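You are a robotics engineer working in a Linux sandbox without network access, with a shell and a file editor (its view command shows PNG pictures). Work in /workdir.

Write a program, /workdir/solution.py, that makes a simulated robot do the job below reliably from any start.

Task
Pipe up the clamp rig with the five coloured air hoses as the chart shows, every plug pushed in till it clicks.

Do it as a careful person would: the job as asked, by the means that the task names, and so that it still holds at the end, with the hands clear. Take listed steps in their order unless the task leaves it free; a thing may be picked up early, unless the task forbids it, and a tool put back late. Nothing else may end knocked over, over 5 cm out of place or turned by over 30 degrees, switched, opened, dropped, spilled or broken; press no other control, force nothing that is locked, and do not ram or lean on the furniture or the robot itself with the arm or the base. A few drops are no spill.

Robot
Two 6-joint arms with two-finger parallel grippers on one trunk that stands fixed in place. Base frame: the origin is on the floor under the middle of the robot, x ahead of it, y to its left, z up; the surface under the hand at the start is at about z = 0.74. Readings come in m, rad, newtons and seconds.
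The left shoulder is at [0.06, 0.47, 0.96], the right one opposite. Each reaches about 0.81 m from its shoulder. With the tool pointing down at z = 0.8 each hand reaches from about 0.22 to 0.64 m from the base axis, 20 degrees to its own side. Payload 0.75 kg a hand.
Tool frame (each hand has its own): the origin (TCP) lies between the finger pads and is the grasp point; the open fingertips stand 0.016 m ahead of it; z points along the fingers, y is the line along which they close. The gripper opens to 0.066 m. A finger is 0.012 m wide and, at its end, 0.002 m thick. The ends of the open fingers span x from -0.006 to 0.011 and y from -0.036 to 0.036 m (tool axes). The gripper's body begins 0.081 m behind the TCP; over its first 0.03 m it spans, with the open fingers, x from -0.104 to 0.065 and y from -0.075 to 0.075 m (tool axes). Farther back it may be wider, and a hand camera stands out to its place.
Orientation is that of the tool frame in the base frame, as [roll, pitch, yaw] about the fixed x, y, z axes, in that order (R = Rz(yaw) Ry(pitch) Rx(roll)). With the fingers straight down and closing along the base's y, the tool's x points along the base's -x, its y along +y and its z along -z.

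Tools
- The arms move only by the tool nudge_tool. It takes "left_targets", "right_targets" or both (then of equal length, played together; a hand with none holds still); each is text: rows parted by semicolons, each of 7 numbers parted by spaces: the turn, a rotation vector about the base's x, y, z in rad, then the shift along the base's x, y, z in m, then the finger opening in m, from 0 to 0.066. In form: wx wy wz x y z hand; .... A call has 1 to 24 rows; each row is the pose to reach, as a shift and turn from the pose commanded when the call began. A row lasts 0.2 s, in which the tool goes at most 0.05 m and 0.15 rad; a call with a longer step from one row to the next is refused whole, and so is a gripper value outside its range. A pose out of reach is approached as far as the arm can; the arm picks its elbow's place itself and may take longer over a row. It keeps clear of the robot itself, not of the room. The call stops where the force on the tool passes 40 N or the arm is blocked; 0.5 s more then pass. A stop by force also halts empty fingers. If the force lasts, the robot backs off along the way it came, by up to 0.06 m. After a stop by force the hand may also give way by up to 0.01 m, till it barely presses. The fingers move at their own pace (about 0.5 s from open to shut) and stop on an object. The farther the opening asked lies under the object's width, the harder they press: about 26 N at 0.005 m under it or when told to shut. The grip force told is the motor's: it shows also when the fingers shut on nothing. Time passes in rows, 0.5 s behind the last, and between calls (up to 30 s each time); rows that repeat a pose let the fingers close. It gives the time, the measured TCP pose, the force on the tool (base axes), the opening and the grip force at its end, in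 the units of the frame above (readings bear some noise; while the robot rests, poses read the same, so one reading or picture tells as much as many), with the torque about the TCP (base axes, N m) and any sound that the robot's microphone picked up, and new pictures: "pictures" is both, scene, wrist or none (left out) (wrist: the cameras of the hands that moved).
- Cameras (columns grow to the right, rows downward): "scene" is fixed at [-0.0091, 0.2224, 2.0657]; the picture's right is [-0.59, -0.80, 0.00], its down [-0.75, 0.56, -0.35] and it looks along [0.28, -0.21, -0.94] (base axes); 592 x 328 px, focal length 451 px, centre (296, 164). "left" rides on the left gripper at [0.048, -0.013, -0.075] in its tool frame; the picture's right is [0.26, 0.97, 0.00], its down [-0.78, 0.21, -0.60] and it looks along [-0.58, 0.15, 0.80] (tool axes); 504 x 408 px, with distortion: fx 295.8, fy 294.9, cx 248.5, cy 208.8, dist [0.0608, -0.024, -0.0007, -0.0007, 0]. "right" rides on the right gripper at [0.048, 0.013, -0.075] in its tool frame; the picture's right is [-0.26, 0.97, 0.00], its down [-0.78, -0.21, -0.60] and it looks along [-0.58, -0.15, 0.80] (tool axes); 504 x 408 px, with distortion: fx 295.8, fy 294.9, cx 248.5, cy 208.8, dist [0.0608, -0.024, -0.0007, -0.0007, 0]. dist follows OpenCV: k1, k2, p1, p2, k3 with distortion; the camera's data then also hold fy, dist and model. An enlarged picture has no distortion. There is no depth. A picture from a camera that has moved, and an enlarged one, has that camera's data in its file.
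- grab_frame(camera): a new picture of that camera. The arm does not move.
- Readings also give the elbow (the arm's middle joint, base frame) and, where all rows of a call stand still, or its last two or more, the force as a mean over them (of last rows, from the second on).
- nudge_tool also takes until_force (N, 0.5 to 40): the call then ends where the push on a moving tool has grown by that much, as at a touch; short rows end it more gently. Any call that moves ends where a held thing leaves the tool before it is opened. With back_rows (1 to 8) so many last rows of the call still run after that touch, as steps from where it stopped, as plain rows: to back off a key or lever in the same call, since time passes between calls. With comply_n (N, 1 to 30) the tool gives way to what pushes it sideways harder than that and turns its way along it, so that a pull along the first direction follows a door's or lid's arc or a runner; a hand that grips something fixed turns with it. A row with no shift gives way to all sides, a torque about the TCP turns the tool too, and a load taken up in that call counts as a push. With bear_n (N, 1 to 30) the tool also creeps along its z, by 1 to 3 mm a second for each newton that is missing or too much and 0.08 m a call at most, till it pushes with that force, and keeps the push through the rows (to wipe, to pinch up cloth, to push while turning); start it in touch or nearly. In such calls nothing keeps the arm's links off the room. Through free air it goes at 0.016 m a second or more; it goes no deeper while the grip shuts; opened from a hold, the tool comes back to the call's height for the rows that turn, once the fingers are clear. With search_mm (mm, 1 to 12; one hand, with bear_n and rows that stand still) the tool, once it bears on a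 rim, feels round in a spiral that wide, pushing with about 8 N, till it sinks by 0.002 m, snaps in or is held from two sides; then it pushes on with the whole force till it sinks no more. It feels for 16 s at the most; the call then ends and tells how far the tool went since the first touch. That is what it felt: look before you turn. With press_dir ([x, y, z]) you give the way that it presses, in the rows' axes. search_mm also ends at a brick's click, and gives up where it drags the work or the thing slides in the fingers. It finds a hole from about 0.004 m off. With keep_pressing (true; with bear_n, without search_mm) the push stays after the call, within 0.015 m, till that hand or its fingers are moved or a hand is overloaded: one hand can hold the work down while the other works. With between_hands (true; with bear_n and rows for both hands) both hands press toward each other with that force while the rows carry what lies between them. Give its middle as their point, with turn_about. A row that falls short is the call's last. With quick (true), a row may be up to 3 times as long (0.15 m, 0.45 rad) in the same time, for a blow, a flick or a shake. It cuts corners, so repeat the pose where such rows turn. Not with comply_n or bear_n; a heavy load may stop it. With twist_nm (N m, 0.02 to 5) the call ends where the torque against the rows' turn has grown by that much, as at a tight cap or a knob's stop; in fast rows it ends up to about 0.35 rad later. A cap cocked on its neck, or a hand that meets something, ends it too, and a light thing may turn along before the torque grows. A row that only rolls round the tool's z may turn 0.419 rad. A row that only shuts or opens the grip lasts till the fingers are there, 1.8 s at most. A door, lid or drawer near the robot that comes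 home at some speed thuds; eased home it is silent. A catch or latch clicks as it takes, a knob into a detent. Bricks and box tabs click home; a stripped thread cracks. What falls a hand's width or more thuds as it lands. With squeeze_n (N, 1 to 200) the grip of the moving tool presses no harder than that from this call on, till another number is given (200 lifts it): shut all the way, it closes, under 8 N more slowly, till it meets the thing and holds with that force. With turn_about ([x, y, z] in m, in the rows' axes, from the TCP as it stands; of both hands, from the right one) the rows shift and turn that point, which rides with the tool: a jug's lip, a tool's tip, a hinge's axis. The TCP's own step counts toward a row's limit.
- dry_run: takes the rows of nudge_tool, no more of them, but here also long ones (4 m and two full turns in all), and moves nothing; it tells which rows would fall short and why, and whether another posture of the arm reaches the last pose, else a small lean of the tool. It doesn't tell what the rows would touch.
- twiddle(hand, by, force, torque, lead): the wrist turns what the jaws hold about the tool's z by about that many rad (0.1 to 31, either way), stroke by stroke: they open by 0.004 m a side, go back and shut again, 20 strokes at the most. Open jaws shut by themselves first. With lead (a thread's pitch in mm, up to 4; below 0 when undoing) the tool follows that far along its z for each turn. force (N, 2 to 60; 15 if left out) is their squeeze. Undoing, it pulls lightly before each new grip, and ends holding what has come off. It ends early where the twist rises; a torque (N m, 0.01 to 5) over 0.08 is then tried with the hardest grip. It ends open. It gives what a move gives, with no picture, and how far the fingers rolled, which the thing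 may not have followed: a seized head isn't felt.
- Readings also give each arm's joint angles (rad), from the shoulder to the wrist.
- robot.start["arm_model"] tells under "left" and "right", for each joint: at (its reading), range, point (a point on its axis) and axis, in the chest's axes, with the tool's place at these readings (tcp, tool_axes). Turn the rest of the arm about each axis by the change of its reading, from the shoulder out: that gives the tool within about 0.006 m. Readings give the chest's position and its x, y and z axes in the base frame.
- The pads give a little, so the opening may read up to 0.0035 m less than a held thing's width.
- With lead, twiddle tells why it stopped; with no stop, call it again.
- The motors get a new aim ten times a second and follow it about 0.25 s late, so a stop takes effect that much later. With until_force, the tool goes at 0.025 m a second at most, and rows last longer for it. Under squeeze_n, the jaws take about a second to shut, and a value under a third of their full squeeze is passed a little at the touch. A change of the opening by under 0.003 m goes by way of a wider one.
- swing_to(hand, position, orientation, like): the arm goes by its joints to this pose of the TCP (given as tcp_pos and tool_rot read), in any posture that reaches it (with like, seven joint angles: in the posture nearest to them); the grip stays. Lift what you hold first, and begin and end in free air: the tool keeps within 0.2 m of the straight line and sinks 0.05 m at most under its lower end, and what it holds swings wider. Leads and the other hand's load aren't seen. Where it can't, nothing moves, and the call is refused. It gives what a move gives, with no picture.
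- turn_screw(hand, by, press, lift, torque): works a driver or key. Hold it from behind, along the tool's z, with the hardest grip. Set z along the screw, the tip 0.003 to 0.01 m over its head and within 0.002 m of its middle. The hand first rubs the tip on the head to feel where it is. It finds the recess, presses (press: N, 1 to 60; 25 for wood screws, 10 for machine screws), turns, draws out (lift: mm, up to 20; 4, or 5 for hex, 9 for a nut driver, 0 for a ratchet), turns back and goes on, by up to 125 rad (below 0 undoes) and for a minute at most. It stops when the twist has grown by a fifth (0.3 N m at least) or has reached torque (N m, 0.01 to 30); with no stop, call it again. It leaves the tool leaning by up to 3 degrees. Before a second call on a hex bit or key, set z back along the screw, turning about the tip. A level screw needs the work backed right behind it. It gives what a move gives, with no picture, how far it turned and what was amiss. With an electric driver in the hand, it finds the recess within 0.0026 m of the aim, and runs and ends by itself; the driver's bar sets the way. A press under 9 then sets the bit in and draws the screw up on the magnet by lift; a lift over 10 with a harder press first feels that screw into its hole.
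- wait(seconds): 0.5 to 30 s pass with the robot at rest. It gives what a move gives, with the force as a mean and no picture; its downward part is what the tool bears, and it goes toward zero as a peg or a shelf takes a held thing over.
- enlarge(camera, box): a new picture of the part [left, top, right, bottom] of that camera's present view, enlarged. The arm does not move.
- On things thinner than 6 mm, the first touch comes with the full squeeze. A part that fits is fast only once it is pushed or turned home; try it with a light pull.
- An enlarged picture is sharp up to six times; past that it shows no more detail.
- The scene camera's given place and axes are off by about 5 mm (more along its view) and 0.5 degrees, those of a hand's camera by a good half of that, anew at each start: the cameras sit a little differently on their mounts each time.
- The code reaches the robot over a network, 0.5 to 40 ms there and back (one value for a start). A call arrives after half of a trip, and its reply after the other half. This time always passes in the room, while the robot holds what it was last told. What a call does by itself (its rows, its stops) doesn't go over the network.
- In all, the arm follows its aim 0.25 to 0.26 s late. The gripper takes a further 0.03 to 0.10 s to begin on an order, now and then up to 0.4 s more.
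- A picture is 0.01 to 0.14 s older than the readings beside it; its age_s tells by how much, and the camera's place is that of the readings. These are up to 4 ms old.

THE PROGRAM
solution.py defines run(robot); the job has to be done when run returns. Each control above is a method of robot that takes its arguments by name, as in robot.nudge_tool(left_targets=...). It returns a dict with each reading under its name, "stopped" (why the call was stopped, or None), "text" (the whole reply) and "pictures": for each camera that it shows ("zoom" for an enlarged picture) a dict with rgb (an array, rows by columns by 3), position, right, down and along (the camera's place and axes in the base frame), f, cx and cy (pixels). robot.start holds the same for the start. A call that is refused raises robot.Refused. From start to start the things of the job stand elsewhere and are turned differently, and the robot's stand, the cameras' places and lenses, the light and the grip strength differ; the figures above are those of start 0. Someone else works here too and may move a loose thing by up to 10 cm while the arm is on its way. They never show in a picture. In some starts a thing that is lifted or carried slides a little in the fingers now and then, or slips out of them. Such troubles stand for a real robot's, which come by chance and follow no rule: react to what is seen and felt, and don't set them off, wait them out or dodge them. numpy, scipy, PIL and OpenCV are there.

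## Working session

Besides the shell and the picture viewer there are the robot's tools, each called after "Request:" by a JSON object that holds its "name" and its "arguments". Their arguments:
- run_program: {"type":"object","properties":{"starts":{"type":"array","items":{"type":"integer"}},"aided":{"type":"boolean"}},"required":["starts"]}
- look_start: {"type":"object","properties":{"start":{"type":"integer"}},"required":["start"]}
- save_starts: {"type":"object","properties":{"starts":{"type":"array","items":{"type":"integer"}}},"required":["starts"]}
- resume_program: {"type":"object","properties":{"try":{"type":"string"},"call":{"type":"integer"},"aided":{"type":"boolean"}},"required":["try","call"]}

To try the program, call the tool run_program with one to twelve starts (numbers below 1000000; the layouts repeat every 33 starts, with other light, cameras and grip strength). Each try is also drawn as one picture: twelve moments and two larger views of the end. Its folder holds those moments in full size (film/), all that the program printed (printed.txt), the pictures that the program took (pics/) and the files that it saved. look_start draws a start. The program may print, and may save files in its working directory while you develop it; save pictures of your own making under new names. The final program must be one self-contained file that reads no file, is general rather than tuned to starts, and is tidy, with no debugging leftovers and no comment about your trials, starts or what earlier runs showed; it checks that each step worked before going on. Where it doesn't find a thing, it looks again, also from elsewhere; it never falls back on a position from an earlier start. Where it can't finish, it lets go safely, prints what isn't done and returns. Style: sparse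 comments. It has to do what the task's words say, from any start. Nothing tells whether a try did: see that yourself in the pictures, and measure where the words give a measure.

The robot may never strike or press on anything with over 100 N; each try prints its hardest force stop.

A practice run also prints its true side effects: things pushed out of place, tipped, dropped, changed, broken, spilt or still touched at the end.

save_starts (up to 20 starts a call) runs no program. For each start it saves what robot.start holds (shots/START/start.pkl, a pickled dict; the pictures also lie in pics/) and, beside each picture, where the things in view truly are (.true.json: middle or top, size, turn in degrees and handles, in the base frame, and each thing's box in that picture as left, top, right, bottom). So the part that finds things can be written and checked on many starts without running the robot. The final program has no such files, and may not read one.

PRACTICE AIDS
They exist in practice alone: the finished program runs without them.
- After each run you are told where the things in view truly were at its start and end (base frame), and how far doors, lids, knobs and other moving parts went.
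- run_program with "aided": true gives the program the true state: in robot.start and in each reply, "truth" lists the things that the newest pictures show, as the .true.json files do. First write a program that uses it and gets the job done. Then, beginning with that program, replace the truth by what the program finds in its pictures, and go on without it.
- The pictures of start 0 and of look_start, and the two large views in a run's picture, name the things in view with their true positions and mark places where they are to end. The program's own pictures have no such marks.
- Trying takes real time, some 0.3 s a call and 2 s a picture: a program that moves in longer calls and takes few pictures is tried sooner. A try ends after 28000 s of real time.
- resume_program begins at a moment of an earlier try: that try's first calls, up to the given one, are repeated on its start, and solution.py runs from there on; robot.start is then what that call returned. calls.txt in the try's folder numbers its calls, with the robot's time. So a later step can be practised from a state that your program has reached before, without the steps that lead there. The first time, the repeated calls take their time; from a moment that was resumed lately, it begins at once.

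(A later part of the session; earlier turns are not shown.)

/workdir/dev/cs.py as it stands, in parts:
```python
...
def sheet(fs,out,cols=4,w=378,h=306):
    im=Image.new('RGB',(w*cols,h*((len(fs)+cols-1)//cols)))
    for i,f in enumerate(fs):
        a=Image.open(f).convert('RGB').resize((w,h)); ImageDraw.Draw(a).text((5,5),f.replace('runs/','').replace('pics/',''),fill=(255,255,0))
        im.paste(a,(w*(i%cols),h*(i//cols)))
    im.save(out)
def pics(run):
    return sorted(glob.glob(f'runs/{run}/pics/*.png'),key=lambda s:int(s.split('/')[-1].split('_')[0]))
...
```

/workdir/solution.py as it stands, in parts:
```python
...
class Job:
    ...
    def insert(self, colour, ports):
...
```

Request:
{"name": "run_program", "arguments": {"starts": [448,449,450,451,452,455,457,458,459,460,461]}}

```text
start 448: the program ran to its end; ended at 739 s after 511 calls; force stops 0; side effects: none; picture: runs/048_start448/film.png
truly, at the start (base frame, m): red air hose middle [0.404, -0.311, 0.744]; red hose plug middle [0.297, -0.278, 0.747], turned 152.0 degrees; red hose plug middle [0.317, -0.241, 0.747], turned 152.0 degrees; blue air hose middle [0.529, 0.295, 0.744]; blue hose plug middle [0.42, 0.277, 0.747], turned 179.0 degrees; blue hose plug middle [0.418, 0.302, 0.747], turned -174.0 degrees; yellow air hose middle [0.456, -0.399, 0.744]; yellow hose plug middle [0.354, -0.446, 0.747], turned -166.0 degrees; yellow hose plug middle [0.344, -0.405, 0.747], turned -166.0 degrees; green air hose middle [0.445, 0.215, 0.744]; green hose plug middle [0.344, 0.168, 0.747], turned -167.0 degrees; green hose plug middle [0.334, 0.208, 0.747], turned -165.0 degrees; white air hose middle [0.321, -0.056, 0.744]; white hose plug middle [0.276,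 0.044, 0.747], turned 108.0 degrees; white hose plug middle [0.316, 0.057, 0.747], turned 108.0 degrees
truly, at the end (base frame, m): red air hose middle [0.524, 0.044, 0.914]; red hose plug middle [0.518, 0.011, 0.8], turned 20.0 degrees; red hose plug middle [0.518, 0.095, 0.81], turned -76.0 degrees; blue air hose middle [0.474, -0.015, 0.903]; blue hose plug middle [0.518, -0.037, 0.8], turned 99.0 degrees; blue hose plug middle [0.41, -0.017, 0.8], turned -76.0 degrees; yellow air hose middle [0.458, -0.024, 0.895]; yellow hose plug middle [0.41, 0.037, 0.8], turned 97.0 degrees; yellow hose plug middle [0.518, -0.085, 0.8], turned 58.0 degrees; green air hose middle [0.47, -0.111, 0.907]; green hose plug middle [0.518, -0.133, 0.8], turned 88.0 degrees; white air hose middle [0.47, -0.171, 0.908]; white hose plug middle [0.518, -0.181, 0.8], turned 58.0 degrees; white hose plug middle [0.41, -0.162, 0.8], turned 69.0 degrees
All five hoses have clicked in at both ends.

start 449: the program ran to its end; ended at 663 s after 464 calls; force stops 0; side effects: none; picture: runs/048_start449/film.png
truly, at the start (base frame, m): red air hose middle [0.394, -0.182, 0.744]; red hose plug middle [0.288, -0.215, 0.747], turned -174.0 degrees; red hose plug middle [0.283, -0.173, 0.747], turned -173.0 degrees; blue air hose middle [0.456, 0.382, 0.747]; blue hose plug middle [0.352, 0.42, 0.749], turned 37.0 degrees; blue hose plug middle [0.372, 0.456, 0.748], turned 66.0 degrees; yellow air hose middle [0.468, -0.35, 0.744]; yellow hose plug middle [0.357, -0.335, 0.747], turned 161.0 degrees; yellow hose plug middle [0.37, -0.295, 0.747], turned 162.0 degrees; green air hose middle [0.435, 0.37, 0.748]; green hose plug middle [0.34, 0.307, 0.748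], turned 23.0 degrees; green hose plug middle [0.326, 0.353, 0.748], turned 129.0 degrees; white air hose middle [0.228, 0.072, 0.743]; white hose plug middle [0.266, 0.177, 0.747], turned 21.0 degrees; white hose plug middle [0.302, 0.156, 0.747], turned 59.0 degrees; hose chart middle [0.741, -0.04, 0.873], turned -89.0 degrees
truly, at the end (base frame, m): red air hose middle [0.523, 0.147, 0.914]; red hose plug middle [0.518, 0.111, 0.8], turned 52.0 degrees; red hose plug middle [0.518, 0.195, 0.81], turned -79.0 degrees; blue air hose middle [0.462, 0.06, 0.907]; blue hose plug middle [0.41, 0.083, 0.8], turned -61.0 degrees; blue hose plug middle [0.518, 0.063, 0.8], turned -125.0 degrees; yellow air hose middle [0.477, 0.084, 0.902]; yellow hose plug middle [0.518, 0.015, 0.8], turned 71.0 degrees; yellow hose plug middle [0.41, 0.137, 0.8], turned -46.0 degrees; green air hose middle [0.464, -0.019, 0.907]; green hose plug middle [0.518, -0.032, 0.8], turned 101.0 degrees; green hose plug middle [0.41, -0.008, 0.801], turned 166.0 degrees; white air hose middle [0.47, -0.061, 0.908]; white hose plug middle [0.518, -0.081, 0.8], turned 97.0 degrees; white hose plug middle [0.41, -0.061, 0.801], turned 4.0 degrees
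All five hoses have clicked in at both ends.

start 450: the program ran to its end; ended at 700 s after 478 calls; force stops 0; side effects: none; picture: runs/048_start450/film.png
truly, at the start (base frame, m): red air hose middle [0.467, -0.245, 0.744]; red hose plug middle [0.381, -0.256, 0.747], turned -154.0 degrees; red hose plug middle [0.363, -0.218, 0.747], turned -143.0 degrees; blue air hose middle [0.502, 0.332, 0.744]; blue hose plug middle [0.401, 0.284, 0.747], turned -166.0 degrees; blue hose plug middle [0.39, 0.324, 0.747], turned -165.0 degrees; yellow air hose middle [0.45, -0.403, 0.744]; yellow hose plug middle [0.338, -0.414, 0.747], turned 175.0 degrees; yellow hose plug middle [0.342, -0.372, 0.747], turned 176.0 degrees; green air hose middle [0.517, 0.168, 0.744]; green hose plug middle [0.405, 0.186, 0.747], turned 155.0 degrees; green hose plug middle [0.423, 0.224, 0.747], turned 155.0 degrees; white air hose middle [0.328, -0.013, 0.744]; white hose plug middle [0.326, 0.099, 0.747], turned 79.0 degrees; white hose plug middle [0.367, 0.092, 0.747], turned 81.0 degrees
truly, at the end (base frame, m): red air hose middle [0.581, 0.028, 0.893]; red hose plug middle [0.568, 0.012, 0.8], turned 71.0 degrees; red hose plug middle [0.568, 0.095, 0.81], turned -66.0 degrees; blue air hose middle [0.524, -0.011, 0.903]; blue hose plug middle [0.568, -0.037, 0.8], turned 93.0 degrees; blue hose plug middle [0.46, -0.016, 0.8], turned -74.0 degrees; yellow air hose middle [0.507, -0.025, 0.896]; yellow hose plug middle [0.46, 0.037, 0.8], turned 100.0 degrees; yellow hose plug middle [0.568, -0.084, 0.8], turned 64.0 degrees; green air hose middle [0.516, -0.107, 0.906]; green hose plug middle [0.568, -0.133, 0.8], turned 93.0 degrees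; white air hose middle [0.518, -0.164, 0.908]; white hose plug middle [0.568, -0.181, 0.8], turned 66.0 degrees; white hose plug middle [0.461, -0.162, 0.8], turned 78.0 degrees
All five hoses have clicked in at both ends.

start 451: the program ran to its end; ended at 791 s after 541 calls; force stops 0; side effects: none; picture: runs/048_start451/film.png
truly, at the start (base frame, m): red air hose middle [0.426, -0.261, 0.744]; red hose plug middle [0.318, -0.269, 0.747], turned 179.0 degrees; red hose plug middle [0.318, -0.228, 0.747], turned 176.0 degrees; blue air hose middle [0.55, 0.236, 0.746]; blue hose plug middle [0.443, 0.271, 0.748], turned -32.0 degrees; blue hose plug middle [0.47, 0.317, 0.747], turned 158.0 degrees; yellow air hose middle [0.539, -0.338, 0.744]; yellow hose plug middle [0.449, -0.404, 0.747], turned -154.0 degrees; yellow hose plug middle [0.431, -0.367, 0.747], turned -153.0 degrees; green air hose middle [0.452, 0.227, 0.744]; green hose plug middle [0.339, 0.211, 0.747], turned 178.0 degrees; green hose plug middle [0.346, 0.256, 0.747], turned 173.0 degrees; white air hose middle [0.319, -0.001, 0.744]; white hose plug middle [0.261, 0.088, 0.747], turned 125.0 degrees; white hose plug middle [0.296, 0.111, 0.747], turned 124.0 degrees
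truly, at the end (base frame, m): red air hose middle [0.527, 0.041, 0.912]; red hose plug middle [0.518, 0.011, 0.8], turned 9.0 degrees; red hose plug middle [0.517, 0.095, 0.811], turned -29.0 degrees; blue air hose middle [0.452, -0.057, 0.899]; blue hose plug middle [0.41, -0.017, 0.8], turned -37.0 degrees; blue hose plug middle [0.517, -0.037, 0.8], turned -110.0 degrees; yellow air hose middle [0.468, -0.017, 0.898]; yellow hose plug middle [0.41, 0.037, 0.8], turned 113.0 degrees; yellow hose plug middle [0.518, -0.084, 0.8], turned 66.0 degrees; green air hose middle [0.469, -0.115, 0.908]; green hose plug middle [0.518, -0.133, 0.8], turned 84.0 degrees; white air hose middle [0.476, -0.169, 0.907]; white hose plug middle [0.517, -0.181, 0.8], turned 70.0 degrees; white hose plug middle [0.41, -0.162, 0.8], turned 93.0 degrees
white hose: the plug in the left hand has to be laid down better
All five hoses have clicked in at both ends.

start 452: the program ran to its end; ended at 1206 s after 734 calls; force stops 1, the hardest at 40 N; side effects: none; picture: runs/048_start452/film.png
truly, at the start (base frame, m): red air hose middle [0.43, -0.159, 0.785]; red hose plug middle [0.37, -0.237, 0.748], turned 38.0 degrees; red hose plug middle [0.345, -0.203, 0.748], turned -140.0 degrees; blue air hose middle [0.516, 0.388, 0.744]; blue hose plug middle [0.444, 0.303, 0.747], turned -142.0 degrees; blue hose plug middle [0.418, 0.336, 0.747], turned -141.0 degrees; yellow air hose middle [0.518, -0.344, 0.744]; yellow hose plug middle [0.439, -0.424, 0.747], turned -145.0 degrees; yellow hose plug middle [0.415, -0.389, 0.747], turned -144.0 degrees; green air hose middle [0.495, 0.265, 0.744]; green hose plug middle [0.411, 0.191, 0.747], turned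 -151.0 degrees; green hose plug middle [0.39, 0.228, 0.747], turned -149.0 degrees; white air hose middle [0.367, -0.011, 0.744]; white hose plug middle [0.32, 0.091, 0.747], turned 103.0 degrees; white hose plug middle [0.361, 0.101, 0.747], turned 105.0 degrees
truly, at the end (base frame, m): red air hose middle [0.582, 0.1, 0.858]; red hose plug middle [0.568, 0.012, 0.801], turned -166.0 degrees; red hose plug middle [0.567, 0.095, 0.81], turned -161.0 degrees; blue air hose middle [0.525, -0.012, 0.903]; blue hose plug middle [0.568, -0.037, 0.8], turned 88.0 degrees; blue hose plug middle [0.46, -0.017, 0.8], turned -63.0 degrees; yellow air hose middle [0.508, -0.024, 0.896]; yellow hose plug middle [0.461, 0.037, 0.8], turned 101.0 degrees; yellow hose plug middle [0.568, -0.085, 0.8], turned 63.0 degrees; green air hose middle [0.52, -0.111, 0.907]; green hose plug middle [0.568, -0.133, 0.8], turned 83.0 degrees; green hose plug middle [0.46, -0.107, 0.8], turned -20.0 degrees; white air hose middle [0.516, -0.166, 0.908]; white hose plug middle [0.568, -0.181, 0.8], turned 56.0 degrees; white hose plug middle [0.46, -0.162, 0.8], turned 83.0 degrees
red hose: the plug in the right hand can't be brought to its port
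red hose: the plug in the left hand didn't click into port S
red hose: the red plug is no longer where it was
red hose: the red plug is no longer where it was
red hose: the red plug is no longer where it was
red hose: something is in the way to the red plug
red hose: a move was stopped: stopped in row 4 (left hand): the force on the tool passed its limit at 40 N (the readings are from after the stop); the commanded pose is now the measured one
All five hoses have clicked in at both ends.

start 455: the program ran to its end; ended at 895 s after 587 calls; force stops 0; side effects: none; picture: runs/048_start455/film.png
truly, at the start (base frame, m): red air hose middle [0.392, -0.213, 0.752]; red hose plug middle [0.293, -0.24, 0.748], turned 174.0 degrees; red hose plug middle [0.279, -0.201, 0.747], turned -157.0 degrees; blue air hose middle [0.522, 0.282, 0.744]; blue hose plug middle [0.411, 0.265, 0.747], turned 177.0 degrees; blue hose plug middle [0.413, 0.307, 0.747], turned 179.0 degrees; yellow air hose middle [0.42, -0.453, 0.744]; yellow hose plug middle [0.309, -0.442, 0.747], turned 164.0 degrees; yellow hose plug middle [0.32, -0.402, 0.747], turned 165.0 degrees; green air hose middle [0.365, 0.146, 0.744]; green hose plug middle [0.272, 0.095, 0.748], turned 160.0 degrees; green hose plug middle [0.287, 0.134, 0.747], turned 154.0 degrees; white air hose middle [0.285, -0.162, 0.749]; white hose plug middle [0.267, -0.053, 0.747], turned 81.0 degrees; white hose plug middle [0.309, -0.054, 0.748], turned 86.0 degrees; hose chart middle [0.688, 0.041, 0.873], turned -79.0 degrees
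truly, at the end (base frame, m): red air hose middle [0.533, 0.071, 0.909]; red hose plug middle [0.517, 0.095, 0.811], turned 142.0 degrees; red hose plug middle [0.518, 0.011, 0.8], turned -144.0 degrees; blue air hose middle [0.449, -0.077, 0.865]; blue hose plug middle [0.41, -0.017, 0.8], turned -33.0 degrees; blue hose plug middle [0.517, -0.037, 0.8], turned -117.0 degrees; yellow air hose middle [0.48, -0.015, 0.898]; yellow hose plug middle [0.518, -0.085, 0.8], turned 67.0 degrees; yellow hose plug middle [0.41, 0.037, 0.8], turned -103.0 degrees; green air hose middle [0.458, -0.07, 0.876]; green hose plug middle [0.518, -0.133, 0.8], turned 65.0 degrees; white air hose middle [0.467, -0.171, 0.907]; white hose plug middle [0.518, -0.181, 0.8], turned 105.0 degrees; white hose plug middle [0.41, -0.162, 0.8], turned 141.0 degrees
red hose: the plug in the right hand can't be brought to its port
red hose: the plug in the left hand didn't click into port S
blue hose: the plug in the left hand is not held
blue hose: a move was stopped: stopped in row 1 (left hand): the held thing left the tool; the commanded pose is now the measured one
All five hoses have clicked in at both ends.

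start 457: the program ran to its end; ended at 709 s after 475 calls; force stops 0; side effects: none; picture: runs/048_start457/film.png
truly, at the start (base frame, m): red air hose middle [0.47, -0.275, 0.744]; red hose plug middle [0.367, -0.319, 0.747], turned -168.0 degrees; red hose plug middle [0.358, -0.277, 0.747], turned -168.0 degrees; blue air hose middle [0.459, 0.34, 0.744]; blue hose plug middle [0.369, 0.274, 0.747], turned -156.0 degrees; blue hose plug middle [0.351, 0.312, 0.747], turned -154.0 degrees; yellow air hose middle [0.53, -0.447, 0.744]; yellow hose plug middle [0.429, -0.496, 0.747], turned -165.0 degrees; yellow hose plug middle [0.418, -0.455, 0.747], turned -164.0 degrees; green air hose middle [0.382, 0.17, 0.744]; green hose plug middle [0.268, 0.165, 0.747], turned 173.0 degrees; green hose plug middle [0.277, 0.206, 0.747], turned 173.0 degrees; white air hose middle [0.282, -0.11, 0.744]; white hose plug middle [0.273, 0.002, 0.747], turned 83.0 degrees; white hose plug middle [0.315, -0.003, 0.747], turned 84.0 degrees; hose chart middle [0.724, -0.03, 0.873], turned -97.0 degrees
truly, at the end (base frame, m): red air hose middle [0.525, 0.051, 0.914]; red hose plug middle [0.518, 0.011, 0.8], turned 21.0 degrees; red hose plug middle [0.518, 0.096, 0.81], turned -38.0 degrees; blue air hose middle [0.473, -0.014, 0.903]; blue hose plug middle [0.518, -0.037, 0.8], turned 90.0 degrees; blue hose plug middle [0.41, -0.017, 0.8], turned -82.0 degrees; yellow air hose middle [0.459, -0.022, 0.897]; yellow hose plug middle [0.41, 0.037, 0.8], turned 114.0 degrees; yellow hose plug middle [0.518, -0.084, 0.8], turned 64.0 degrees; green air hose middle [0.47, -0.11, 0.907]; green hose plug middle [0.518, -0.133, 0.8], turned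 86.0 degrees; green hose plug middle [0.41, -0.107, 0.8], turned -20.0 degrees; white air hose middle [0.467, -0.165, 0.908]; white hose plug middle [0.518, -0.181, 0.8], turned 68.0 degrees; white hose plug middle [0.411, -0.162, 0.8], turned 73.0 degrees
All five hoses have clicked in at both ends.

start 458: the program ran to its end; ended at 697 s after 475 calls; force stops 0; side effects: none; picture: runs/048_start458/film.png
truly, at the start (base frame, m): red air hose middle [0.497, -0.197, 0.746]; red hose plug middle [0.39, -0.18, 0.748], turned -178.0 degrees; red hose plug middle [0.399, -0.152, 0.75], turned -46.0 degrees; blue air hose middle [0.502, 0.494, 0.744]; blue hose plug middle [0.405, 0.439, 0.747], turned -162.0 degrees; blue hose plug middle [0.392, 0.478, 0.747], turned -160.0 degrees; yellow air hose middle [0.407, -0.307, 0.744]; yellow hose plug middle [0.309, -0.365, 0.747], turned -157.0 degrees; yellow hose plug middle [0.3, -0.333, 0.747], turned -152.0 degrees; green air hose middle [0.375, 0.245, 0.744]; green hose plug middle [0.274, 0.197, 0.748], turned 168.0 degrees; green hose plug middle [0.285, 0.238, 0.747], turned 163.0 degrees; white air hose middle [0.249, -0.002, 0.744]; white hose plug middle [0.271, 0.108, 0.747], turned 66.0 degrees; white hose plug middle [0.31, 0.092, 0.747], turned 68.0 degrees
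truly, at the end (base frame, m): red air hose middle [0.51, 0.149, 0.91]; red hose plug middle [0.518, 0.111, 0.8], turned -142.0 degrees; red hose plug middle [0.518, 0.195, 0.81], turned -89.0 degrees; blue air hose middle [0.471, 0.082, 0.906]; blue hose plug middle [0.518, 0.063, 0.8], turned 87.0 degrees; blue hose plug middle [0.41, 0.083, 0.801], turned -59.0 degrees; yellow air hose middle [0.448, 0.067, 0.891]; yellow hose plug middle [0.41, 0.137, 0.8], turned 120.0 degrees; yellow hose plug middle [0.518, 0.015, 0.8], turned 80.0 degrees; green air hose middle [0.452, 0.015, 0.891]; green hose plug middle [0.518, -0.032, 0.8], turned 78.0 degrees; white air hose middle [0.469, -0.06, 0.907]; white hose plug middle [0.518, -0.081, 0.8], turned 98.0 degrees; white hose plug middle [0.41, -0.061, 0.8], turned -13.0 degrees
All five hoses have clicked in at both ends.

start 459: the program ran to its end; ended at 724 s after 509 calls; force stops 0; side effects: none; picture: runs/048_start459/film.png
truly, at the start (base frame, m): red air hose middle [0.471, -0.348, 0.744]; red hose plug middle [0.361, -0.329, 0.747], turned 159.0 degrees; red hose plug middle [0.376, -0.29, 0.747], turned 160.0 degrees; blue air hose middle [0.534, 0.306, 0.744]; blue hose plug middle [0.429, 0.342, 0.747], turned 154.0 degrees; blue hose plug middle [0.439, 0.361, 0.747], turned 162.0 degrees; yellow air hose middle [0.485, -0.497, 0.744]; yellow hose plug middle [0.373, -0.491, 0.747], turned 166.0 degrees; yellow hose plug middle [0.384, -0.45, 0.747], turned 167.0 degrees; green air hose middle [0.426, 0.258, 0.744]; green hose plug middle [0.336, 0.193, 0.747], turned -155.0 degrees; green hose plug middle [0.318, 0.229, 0.747], turned -154.0 degrees; white air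 hose middle [0.305, -0.022, 0.744]; white hose plug middle [0.288, 0.089, 0.747], turned 87.0 degrees; white hose plug middle [0.33, 0.087, 0.747], turned 88.0 degrees
truly, at the end (base frame, m): red air hose middle [0.523, 0.046, 0.914]; red hose plug middle [0.518, 0.011, 0.8], turned 20.0 degrees; red hose plug middle [0.518, 0.095, 0.811], turned -75.0 degrees; blue air hose middle [0.475, -0.013, 0.902]; blue hose plug middle [0.518, -0.037, 0.801], turned 98.0 degrees; blue hose plug middle [0.41, -0.017, 0.8], turned -68.0 degrees; yellow air hose middle [0.458, -0.026, 0.895]; yellow hose plug middle [0.41, 0.037, 0.8], turned 76.0 degrees; yellow hose plug middle [0.518, -0.085, 0.8], turned 67.0 degrees; green air hose middle [0.468, -0.112, 0.908]; green hose plug middle [0.518, -0.133, 0.8], turned 89.0 degrees; green hose plug middle [0.41, -0.107, 0.8], turned -16.0 degrees; white air hose middle [0.467, -0.158, 0.907]; white hose plug middle [0.518, -0.181, 0.8], turned 63.0 degrees; white hose plug middle [0.411, -0.162, 0.8], turned 78.0 degrees
All five hoses have clicked in at both ends.

start 460: the program ran to its end; ended at 969 s after 659 calls; force stops 1, the hardest at 49 N; side effects: none; picture: runs/048_start460/film.png
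truly, at the start (base frame, m): red air hose middle [0.505, -0.323, 0.744]; red hose plug middle [0.395, -0.304, 0.747], turned 159.0 degrees; red hose plug middle [0.41, -0.264, 0.747], turned 160.0 degrees; blue air hose middle [0.527, 0.265, 0.75]; blue hose plug middle [0.43, 0.309, 0.749], turned 43.0 degrees; blue hose plug middle [0.448, 0.34, 0.748], turned 42.0 degrees; yellow air hose middle [0.478, -0.469, 0.744]; yellow hose plug middle [0.369, -0.444, 0.747], turned 156.0 degrees; yellow hose plug middle [0.386, -0.405, 0.747], turned 157.0 degrees; green air hose middle [0.561, 0.26, 0.747]; green hose plug middle [0.472, 0.195, 0.748], turned 125.0 degrees; green hose plug middle [0.463, 0.21, 0.748], turned 101.0 degrees; white air hose middle [0.372, -0.152, 0.744]; white hose plug middle [0.319, -0.059, 0.747], turned 119.0 degrees; white hose plug middle [0.356, -0.039, 0.747], turned 118.0 degrees; hose chart middle [0.766, -0.038, 0.873], turned -75.0 degrees
truly, at the end (base frame, m): red air hose middle [0.574, 0.045, 0.914]; red hose plug middle [0.568, 0.011, 0.8], turned 24.0 degrees; red hose plug middle [0.568, 0.095, 0.811], turned -90.0 degrees; blue air hose middle [0.51, -0.041, 0.905]; blue hose plug middle [0.567, -0.037, 0.8], turned 100.0 degrees; blue hose plug middle [0.46, -0.017, 0.8], turned 144.0 degrees; yellow air hose middle [0.526, -0.017, 0.902]; yellow hose plug middle [0.568, -0.085, 0.8], turned 70.0 degrees; yellow hose plug middle [0.46, 0.037, 0.801], turned -49.0 degrees; green air hose middle [0.517, -0.128, 0.907]; green hose plug middle [0.46, -0.108, 0.801], turned -20.0 degrees; green hose plug middle [0.568, -0.133, 0.8], turned -92.0 degrees; white air hose middle [0.525, -0.173, 0.907]; white hose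 plug middle [0.568, -0.181, 0.8], turned 43.0 degrees; white hose plug middle [0.461, -0.162, 0.8], turned 72.0 degrees
green hose: the plug in the left hand is not held
green hose: a move was stopped: stopped in row 1 (left hand): the held thing left the tool; the commanded pose is now the measured one
white hose: the plug in the right hand is not held
All five hoses have clicked in at both ends.

start 461: the program ran to its end; ended at 744 s after 510 calls; force stops 0; side effects: none; picture: runs/048_start461/film.png
truly, at the start (base frame, m): red air hose middle [0.437, -0.336, 0.744]; red hose plug middle [0.325, -0.336, 0.747], turned 169.0 degrees; red hose plug middle [0.333, -0.295, 0.747], turned 170.0 degrees; blue air hose middle [0.524, 0.309, 0.744]; blue hose plug middle [0.414, 0.33, 0.747], turned 164.0 degrees; blue hose plug middle [0.429, 0.369, 0.747], turned 158.0 degrees; yellow air hose middle [0.376, -0.438, 0.744]; yellow hose plug middle [0.264, -0.43, 0.747], turned 165.0 degrees; yellow hose plug middle [0.275, -0.39, 0.747], turned 166.0 degrees; green air hose middle [0.392, 0.26, 0.744]; green hose plug middle [0.317, 0.18, 0.747], turned -140.0 degrees; green hose plug middle [0.29, 0.212, 0.747], turned -140.0 degrees; white air hose middle [0.326, -0.107, 0.744]; white hose plug middle [0.279, -0.012, 0.747], turned 117.0 degrees; white hose plug middle [0.317, 0.007, 0.747], turned 116.0 degrees; hose chart middle [0.721, -0.07, 0.873], turned -103.0 degrees
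truly, at the end (base frame, m): red air hose middle [0.523, 0.045, 0.914]; red hose plug middle [0.518, 0.011, 0.8], turned 19.0 degrees; red hose plug middle [0.517, 0.095, 0.81], turned -85.0 degrees; blue air hose middle [0.474, -0.012, 0.903]; blue hose plug middle [0.518, -0.037, 0.8], turned 83.0 degrees; blue hose plug middle [0.41, -0.017, 0.8], turned -72.0 degrees; yellow air hose middle [0.473, -0.02, 0.903]; yellow hose plug middle [0.517, -0.085, 0.8], turned 59.0 degrees; yellow hose plug middle [0.41, 0.037, 0.8], turned -53.0 degrees; green air hose middle [0.471, -0.118, 0.908]; green hose plug middle [0.518, -0.133, 0.8], turned 75.0 degrees; white air hose middle [0.473, -0.178, 0.907]; white hose plug middle [0.518, -0.181, 0.8], turned 44.0 degrees; white hose plug middle [0.41, -0.163, 0.8], turned 77.0 degrees
All five hoses have clicked in at both ends.
```

```bash
cd /workdir && cat dev/cs.py && ls runs/048_start448 && ls runs/048_start448/pics | tail -20 && ls runs/048_start448/film && tail -15 runs/048_start448/calls.txt | cut -c1-250
```

```text
import sys,glob
from PIL import Image, ImageDraw
def sheet(fs,out,cols=4,w=378,h=306):
    im=Image.new('RGB',(w*cols,h*((len(fs)+cols-1)//cols)))
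    for i,f in enumerate(fs):
        a=Image.open(f).convert('RGB').resize((w,h)); ImageDraw.Draw(a).text((5,5),f.replace('runs/','').replace('pics/',''),fill=(255,255,0))
        im.paste(a,(w*(i%cols),h*(i//cols)))
    im.save(out)
def pics(run):
    return sorted(glob.glob(f'runs/{run}/pics/*.png'),key=lambda s:int(s.split('/')[-1].split('_')[0]))
if __name__=='__main__':
    run,lo,hi=sys.argv[1],int(sys.argv[2]),int(sys.argv[3])
    sheet([f for f in pics(run) if lo<=int(f.split('/')[-1].split('_')[0])<=hi],'dev/cs.png')
calls.txt
film
film.png
pics
printed.txt
solution.py
513_zoom.json
513_zoom.png
515_zoom.json
515_zoom.png
522_zoom.json
522_zoom.png
526_zoom.json
526_zoom.png
528_zoom.json
528_zoom.png
530_zoom.json
530_zoom.png
552_left.json
552_left.png
554_left.json
554_left.png
557_right.json
557_right.png
559_right.json
559_right.png
00_0s.png
01_23s.png
02_64s.png
03_93s.png
04_126s.png
05_178s.png
06_229s.png
07_316s.png
08_395s.png
09_492s.png
10_682s.png
11_739s.png
497 715.6 s nudge_tool
498 716.3 s nudge_tool
499 717.4 s nudge_tool
500 719.4 s nudge_tool
501 722.5 s nudge_tool
502 725.9 s nudge_tool
503 725.9 s grab_frame
504 727.7 s nudge_tool
505 727.7 s grab_frame
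506 732.1 s nudge_tool
507 734.6 s nudge_tool
508 734.7 s grab_frame
509 736.3 s nudge_tool
510 736.3 s grab_frame
511 738.7 s nudge_tool
```

```bash
cd /workdir && wc -l solution.py src/*.py && grep -n "^def \|^class \|^    def " solution.py | head -200
```

```text
  2080 solution.py
   115 src/a_geom.py
   278 src/b_calib.py
   251 src/c_motion.py
   341 src/d_plugs.py
   305 src/e_plan.py
   128 src/f_survey.py
   662 src/g_job.py
  4160 total
26:def unit(v):
31:def norm(v):
35:def turn(vector):
39:def turn_of(R):
43:def rot_z(a):
48:def rot_y(a):
53:def heading(a):
57:def angle_between(a, b):
61:def frame(z, x_hint):
75:def shoulder(hand):
79:def chain(hand, q):
90:def fk(hand, q):
94:def ik(hand, p, R, margin=0.06, slack=0.008):
111:def jacobian(hand, q):
119:class Calibration:
124:    def __init__(self):
130:    def to_world(self, points, rig=None):
134:    def port(self, name):
137:    def fit(self):
156:class View:
159:    def __init__(self, cal, hand, pic, q, opening, gain=1.0):
175:    def pose(self, error=None):
185:    def eye(self):
188:    def tool_to_world(self, points, error=None):
192:    def depth(self, points):
196:    def project(self, points, error=None):
207:    def rays(self, pixels):
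212:    def on_level(self, pixels, z):
216:    def inside(self, pixels, border=2):
219:    def sample(self, points, image=None):
227:def sample(image, pixels):
235:def yellowness(rgb):
239:def brass_rings(view):
264:def match_rig(view):
287:def find_socket(view, centre, reach=0.005, overhang=0.0):
313:def gauge_socket(view, guess):
345:def is_open(view, centre):
356:def peak_offset(three):
361:def note_sockets(view, reach=0.005):
373:def note_fingertips(views):
402:class Halt(Exception):
406:class NoWay(Halt):
410:class BadGrip(Halt):
413:    def __init__(self, arm, why):
418:class Arm:
421:    def __init__(self, station, hand):
431:    def reading(self, name):
435:    def width(self):
439:    def error(self):
442:    def read(self):
448:    def pose_at(self, q):
452:    def pose(self):
456:    def tip(self):
459:    def solve(self, p, R, margin=0.06, slack=0.008):
467:    def reach(self, p, R):
473:    def line(self, p, R, step=0.02, start=None):
481:    def commands(self, path):
492:    def learn(self, before, path):
500:    def rebase(self):
508:    def follow(self, path, opening=None):
511:    def move(self, p, R=None, opening=None, step=0.02):
517:    def close_in(self, p, R):
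530:    def stay(self, opening, rows=2, **options):
534:    def check_grip(self):
538:    def sight(self, q=None):
544:    def look(self, at=None, zoom=1.0):
557:    def aimed(self, eye, target, up, pitch=0.0):
566:class Station:
569:    def __init__(self, robot):
579:    def act(self, name, **arguments):
590:    def rebase(self):
594:    def follow(self, paths, openings=None):
604:    def play(self, paths):
641:def joint_line(q0, q1, step=0.12):
657:class Plug:
658:    def __init__(self, centre, axis, score=0.0):
662:    def slant(self):
666:    def at(self, along):
669:    def placed(self, p, R):
673:    def within(self, p, R):
677:def tone(rgb):
685:def paint(tones, colour):
695:def tones_of(view):
701:def facing(centres, axes, eye):
708:def patches():
709:    def row(along, across, radius=0.0):
720:def outline():
736:def chamfer():
755:def contrast(inner, outer, colour):
764:def edge_points(view, centres, axes):
773:def patch_score(view, colour, centres, axes):
795:def edge_score(view, colour, centres, axes, spread):
802:def plug_score(views, colour, centres, axes, spread=None):
810:def improve(views, colour, plug, shift=0.003, swing=0.2, rounds=12, count=220):
828:def chamfer_match(view, plug, offsets):
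837:def polish(views, colour, plug, prior=None):
883:def find_held(view, colour, held):
888:    def poses(x):
892:    def rate(x, spread):
910:def anchors(view, colour, depth, count=10):
915:    def blob(image, radius):
927:def find_plugs(views, colour, low, high, toward=None, keep=4):
931:    def allowed(axes):
960:def distinct(plugs, gap=0.012):
968:def trace_hose(views, colour, plug, count=11, step=0.015):
1001:def park_pose(hand):
1005:def lattice(xs, ys, zs):
1014:def finger_points(opening):
1020:def body(arm, q, opening=None):
1029:def box_gap(points, boxes):
1034:def ball_gap(a, b):
1038:def grasp_pose(plug, side, slant, depth=0.011):
1045:def upright_pose(held, tip, lean):
1051:def nominal_hold(slant=SLANT):
1056:def near_port(arm, ports):
1060:def ahead(points, p, R):
1066:def awkward(q):
1072:def arch(a, b):
1078:class Room:
1081:    def __init__(self, station):
1090:    def anchor(self):
1095:    def gap(self, balls):
1107:    def brush(self, balls, loose=False):
1117:    def leans(self, arm, held, socket):
1138:    def hands_for(self, port):
1144:    def slants(self, arm, ports):
1150:    def grasps(self, arm, plug, slants, other, hose=None):
1176:    def grip_depth(self, arm, plug, side, slant):
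1184:    def standing_places(self, arm, takers):
1205:    def lying_places(self, arm):
1221:    def lifted(self, arm, q, height):
1231:    def travel(self, goals, opening=None, floor=0.0):
1294:def white_balance(views):
1301:def calibrate(station):
1350:class Chart:
1358:    def __init__(self, pose):
1362:    def spots(cls, poses, places):
1369:    def likeness(cls, view, poses, step):
1389:    def find(cls, view, rig):
1398:    def at(self, places):
1401:    def gap(self, points):
1405:    def read(self, view):
1429:class Stroke:
1432:    def __init__(self, arm, port, socket, lean):
1439:    def at(self, height):
1443:    def height(self):
1447:    def miss(self):
1450:    def run_up(self, height):
1460:    def step(self, down, force):
1470:    def enter(self):
1483:    def push(self):
1492:    def pull(self):
1499:    def withdraw(self):
1503:class Job:
1504:    def __init__(self, robot):
1515:    def takers(self):
1519:    def other(self, arm):
1522:    def park(self, arm):
1529:    def look_from(self, arm, target, eyes, up, pitch=0.2, span=None):
1545:    def look_down(self, arm, target, height, slope=0.0, span=None):
1551:    def read_chart(self):
1566:    def survey(self):
1579:    def inspect(self):
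1589:    def loose(self, plugs):
1594:    def doubt(self, lead):
1601:    def look_round(self):
1613:    def locate(self, colour):
1639:    def refind(self, view, colour, plug):
1649:    def take(self, arm, colour, plug, side, slant, neighbour=None):
1682:    def gauge_held(self, arm, colour):
1692:    def draw_out(self, arm, colour, plug, stretch, side, slant):
1705:    def holds(self, arm, plug, hose, ports):
1719:    def fetch(self, colour, ports):
1746:    def find_hanging(self, arm, colour, guess):
1766:    def hanging_grasp(self, taker, plug, hose, ports, holder_q):
1773:    def better_hang(self, holder, plug, hose, ports, place, cost):
1787:    def dangle(self, holder, colour, ports):
1809:    def hand_over(self, holder, colour, ports):
1826:    def share(self, ports):
1845:    def waiting_place(self, arm, port, lean, partner):
1864:    def insert(self, colour, ports):
1886:    def viewpoints(self, arm, socket, lean):
1898:    def line_up(self, arm, colour, port, socket, lean):
1923:    def seat(self, colour):
1955:    def let_go(self, arm):
1966:    def put_down(self, arm):
1985:    def pass_on(self, arm, colour):
1993:    def recover(self, trouble):
2014:    def step(self, colour, todo):
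2027:    def pipe(self, colour, ports):
2047:    def clear_hands(self):
2059:def run(robot):
```

```bash
cd /workdir && cat > dev/lastviews.py <<'E'
import sys
sys.path.insert(0,'dev')
from cs import sheet,pics
groups={'a':['048_start448','048_start450','048_start451'],'b':['048_start455','048_start458','048_start461'],'c':['046_start436','046_start433','047_start437'],'d':['047_start439','047_start441','047_start444']}
for k,rs in groups.items():
    fs=[]
    for r in rs:
        fs+= [f for f in pics(r) if f.endswith('right.png')][-2:]
    # columns = runs
    fs=fs[0::2]+fs[1::2]
    sheet(fs,f'dev/last_{k}.png',3,630,510)
E
python3 dev/lastviews.py; sed -n 1429,1600p solution.py
```

```text
class Stroke:
    """The way down into a socket. Each joint keeps its direction along it, so that its lag repeats and can be learnt."""

    def __init__(self, arm, port, socket, lean):
        self.arm, self.port, self.socket, self.lean = arm, port, socket, lean
        self.shift = np.zeros(3)
        self.way = np.where(self.at(0.0) < self.at(0.02) - 1e-4, -1, 1)
        self.lag = arm.sag + self.way * arm.band
        self.runs = 0

    def at(self, height):
        return self.arm.reach(*upright_pose(self.arm.held, self.socket + self.shift + height * UP, self.lean))

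    @property
    def height(self):
        return self.arm.tip[2] - self.socket[2]

    @property
    def miss(self):
        return norm((self.arm.tip - self.socket)[:2])

    def run_up(self, height):
        """Draws back a little and comes down to this height in one motion."""
        arm, top = self.arm, self.at(height + 0.014)
        slack = self.way * np.maximum(2 * arm.band + 0.005 - np.abs(top - self.at(height)), 0)
        rows = [top - slack] * 2 + [self.at(height + 0.014 * k) - slack * k * k for k in (0.7, 0.45, 0.25, 0.1, 0.03, 0.0)]
        arm.station.play({arm: [q + self.lag for q in rows]})
        self.runs += 1
        self.lag += (arm.command - arm.read() - self.lag) / min(self.runs, 2.5)
        arm.sag = self.lag - self.way * arm.band

    def step(self, down, force):
        """One small step, with the joints set to bear this force straight from below; tells whether the plug followed."""
        arm, height = self.arm, self.height
        J = jacobian(arm.hand, arm.read() + arm.error[:6])
        lift = J[2] + np.cross(J[3:].T, arm.tip - arm.pose()[0])[:, 2]
        lag = self.lag - 2 * (down < 0) * self.way * arm.band
        arm.station.play({arm: [self.at(height - down) + lag - force * lift / JOINT_STIFFNESS]})
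        arm.check_grip()
        return (height - self.height) / down > 0.35

    def enter(self):
        """Leads the tip into the socket's mouth, starting over if it strays on the way; tells whether it is in."""
        for bound in (0.0017, 0.0017, 0.002, np.inf):
            for k in range(5):
                self.run_up(0.003)
                if self.miss < 0.0007 + 0.0002 * k:
                    break
            force = 0.0
            while self.miss < bound or self.height < -0.002:
                if force > 7 or self.height <= INSIDE:
                    return self.height <= INSIDE
                force += 0 if self.step(0.002, force) else 2

    def push(self):
        """Presses harder wherever the plug stands still, till it clicks or begins to tip over in the fingers."""
        station, force = self.arm.station, 4.0
        while not station.clicked and force < 26 and self.height > -0.021 and self.miss < 0.006:
            force += 0 if self.step(0.0025, force) else 3
        if station.clicked:
            self.step(0.002, 6)
        return station.clicked

    def pull(self):
        """A light pull; tells whether the plug came out."""
        force = 0.0
        while force < 11 and self.height < 0.004:
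            force += 0 if self.step(-0.003, -force) else 3
        return self.height > -0.002

    def withdraw(self):
        self.arm.move(self.arm.pose()[0] + (0.028 - self.height) * UP, step=0.008)


class Job:
    def __init__(self, robot):
        self.station = Station(robot)
        self.cal, self.arms = self.station.cal, self.station.arms
        self.room = Room(self.station)
        self.overview = []
        self.setbacks = 0
        self.tried, self.missed = [], []
        self.entered = None
        self.ports = []

    @property
    def takers(self):
        """The arms that are fit for a port that the present hose still needs."""
        return {arm for port in self.ports if port not in self.room.seated for arm in self.room.hands_for(port)}

    def other(self, arm):
        return next(a for a in self.arms.values() if a is not arm)

    def park(self, arm):
        q = arm.solve(*park_pose(arm.hand))
        if np.abs(q - arm.read()).max() > 0.08:
            self.room.travel({arm: q}, WIDE)

    # Looking for loose plugs

    def look_from(self, arm, target, eyes, up, pitch=0.2, span=None):
        """A picture of `target` from the first of these places that the camera can reach, enlarged if farther than `span`."""
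        for eye in eyes:
            q = arm.solve(*arm.aimed(eye, target, up, pitch), 0.1)
            if q is None or q[4] < 0.2:
                continue
            balls = body(arm, q, WIDE)
            other = self.other(arm)
            if self.room.gap(balls) > 0.02 and not self.room.brush(balls, True) and ball_gap(balls, body(other, other.read())) > 0.035:
                try:
                    self.room.travel({arm: q}, WIDE)
                except NoWay:
                    continue
                return arm.look(target, norm(eye - target) / span if span else 1)
        return None

    def look_down(self, arm, target, height, slope=0.0, span=None):
        outward = unit((target - shoulder(arm.hand)) * [1, 1, 0])
        aside = np.cross(UP, outward) * slope
        eyes = [target + (height + h) * (UP + aside + k * outward) for h in (0, 0.06, 0.12, 0.18) for k in (0.1, -0.2, -0.5, -0.8)]
        return self.look_from(arm, target, eyes, -outward, span=span)

    def read_chart(self):
        for hand, back, aside in itertools.product(reversed(HANDS), (0.2, 0.15), (0.0, 0.1, -0.1)):
            arm, chart = self.arms[hand], self.room.chart
            target = self.cal.to_world([0.21, 0.08, 0.07]) if chart is None else chart.at([0.15, 0.16])[0]
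            self.park(self.other(arm))
            eyes = [self.cal.to_world([-back, aside - 0.02 * MIRROR[hand], z]) for z in (0.29, 0.33)]
            view = self.look_from(arm, target, eyes, -UP, 0.36)
            found = view and Chart.find(view, self.cal.rig)
            if found:
                self.room.chart = found
                pairs = found.read(view)
                if pairs:
                    return pairs
        raise Halt("the chart couldn't be read")

    def survey(self):
        """Pictures of the table; after a setback also of the rig and round it, from new places."""
        self.overview = []
        shift = 0.03 * min(self.setbacks, 1) * heading(2.4 * self.setbacks)
        for hand, ys in (("left", (0.45, 0.2)), ("right", (-0.45, -0.25, -0.03))):
            arm = self.arms[hand]
            targets = [np.array([0.36 if abs(y) > 0.1 else 0.29, y, TABLE]) + shift for y in ys]
            if self.setbacks:
                targets += [self.cal.to_world([x, 0.04 - y * MIRROR[hand], -0.052]) + shift for x, y in ((-0.08, 0.06), (0.06, 0.18))]
            self.overview += [self.look_down(arm, target, 0.3) for target in targets]
            self.park(arm)
        self.overview = [view for view in self.overview if view]

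    def inspect(self):
        """Looks over the rig with the free hands, and strikes off the ports that have come open again."""
        self.station.popped = False
        for arm in [arm for arm in self.arms.values() if not arm.held]:
            for x, slope in ((-0.08, -0.2), (-0.02, 0.2)):
                view = self.look_down(arm, self.cal.to_world([x, 0.04 - 0.07 * MIRROR[arm.hand], 0]), 0.27, slope)
                for name in [name for name in self.room.seated if view and is_open(view, self.cal.port(name))]:
                    print(f"{self.room.seated.pop(name)} hose: it has come out of port {name}")
            self.park(arm)

    def loose(self, plugs):
        anchor = self.room.anchor
        return [p for p in plugs if all(norm(p.centre - self.cal.port(name) - SEATED * UP) > 0.02 for name in self.room.seated)
                and (anchor is None or norm(p.centre - anchor) < HOSE_LENGTH + 0.04)]

    def doubt(self, lead):
        """How little a plug seen from afar is worth a near look."""
        tries = sum(norm(lead.centre - centre) < 0.04 for _, centre, _ in self.tried)
        on_rig = self.room.gap((np.r_[lead.centre[:2], TABLE + 0.01][None], 0)) < 0
        expected = self.room.free_end is not None and norm(lead.centre - self.room.free_end) < 0.06
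        return 0.15 * (tries + on_rig - 2 * expected) - lead.score
```

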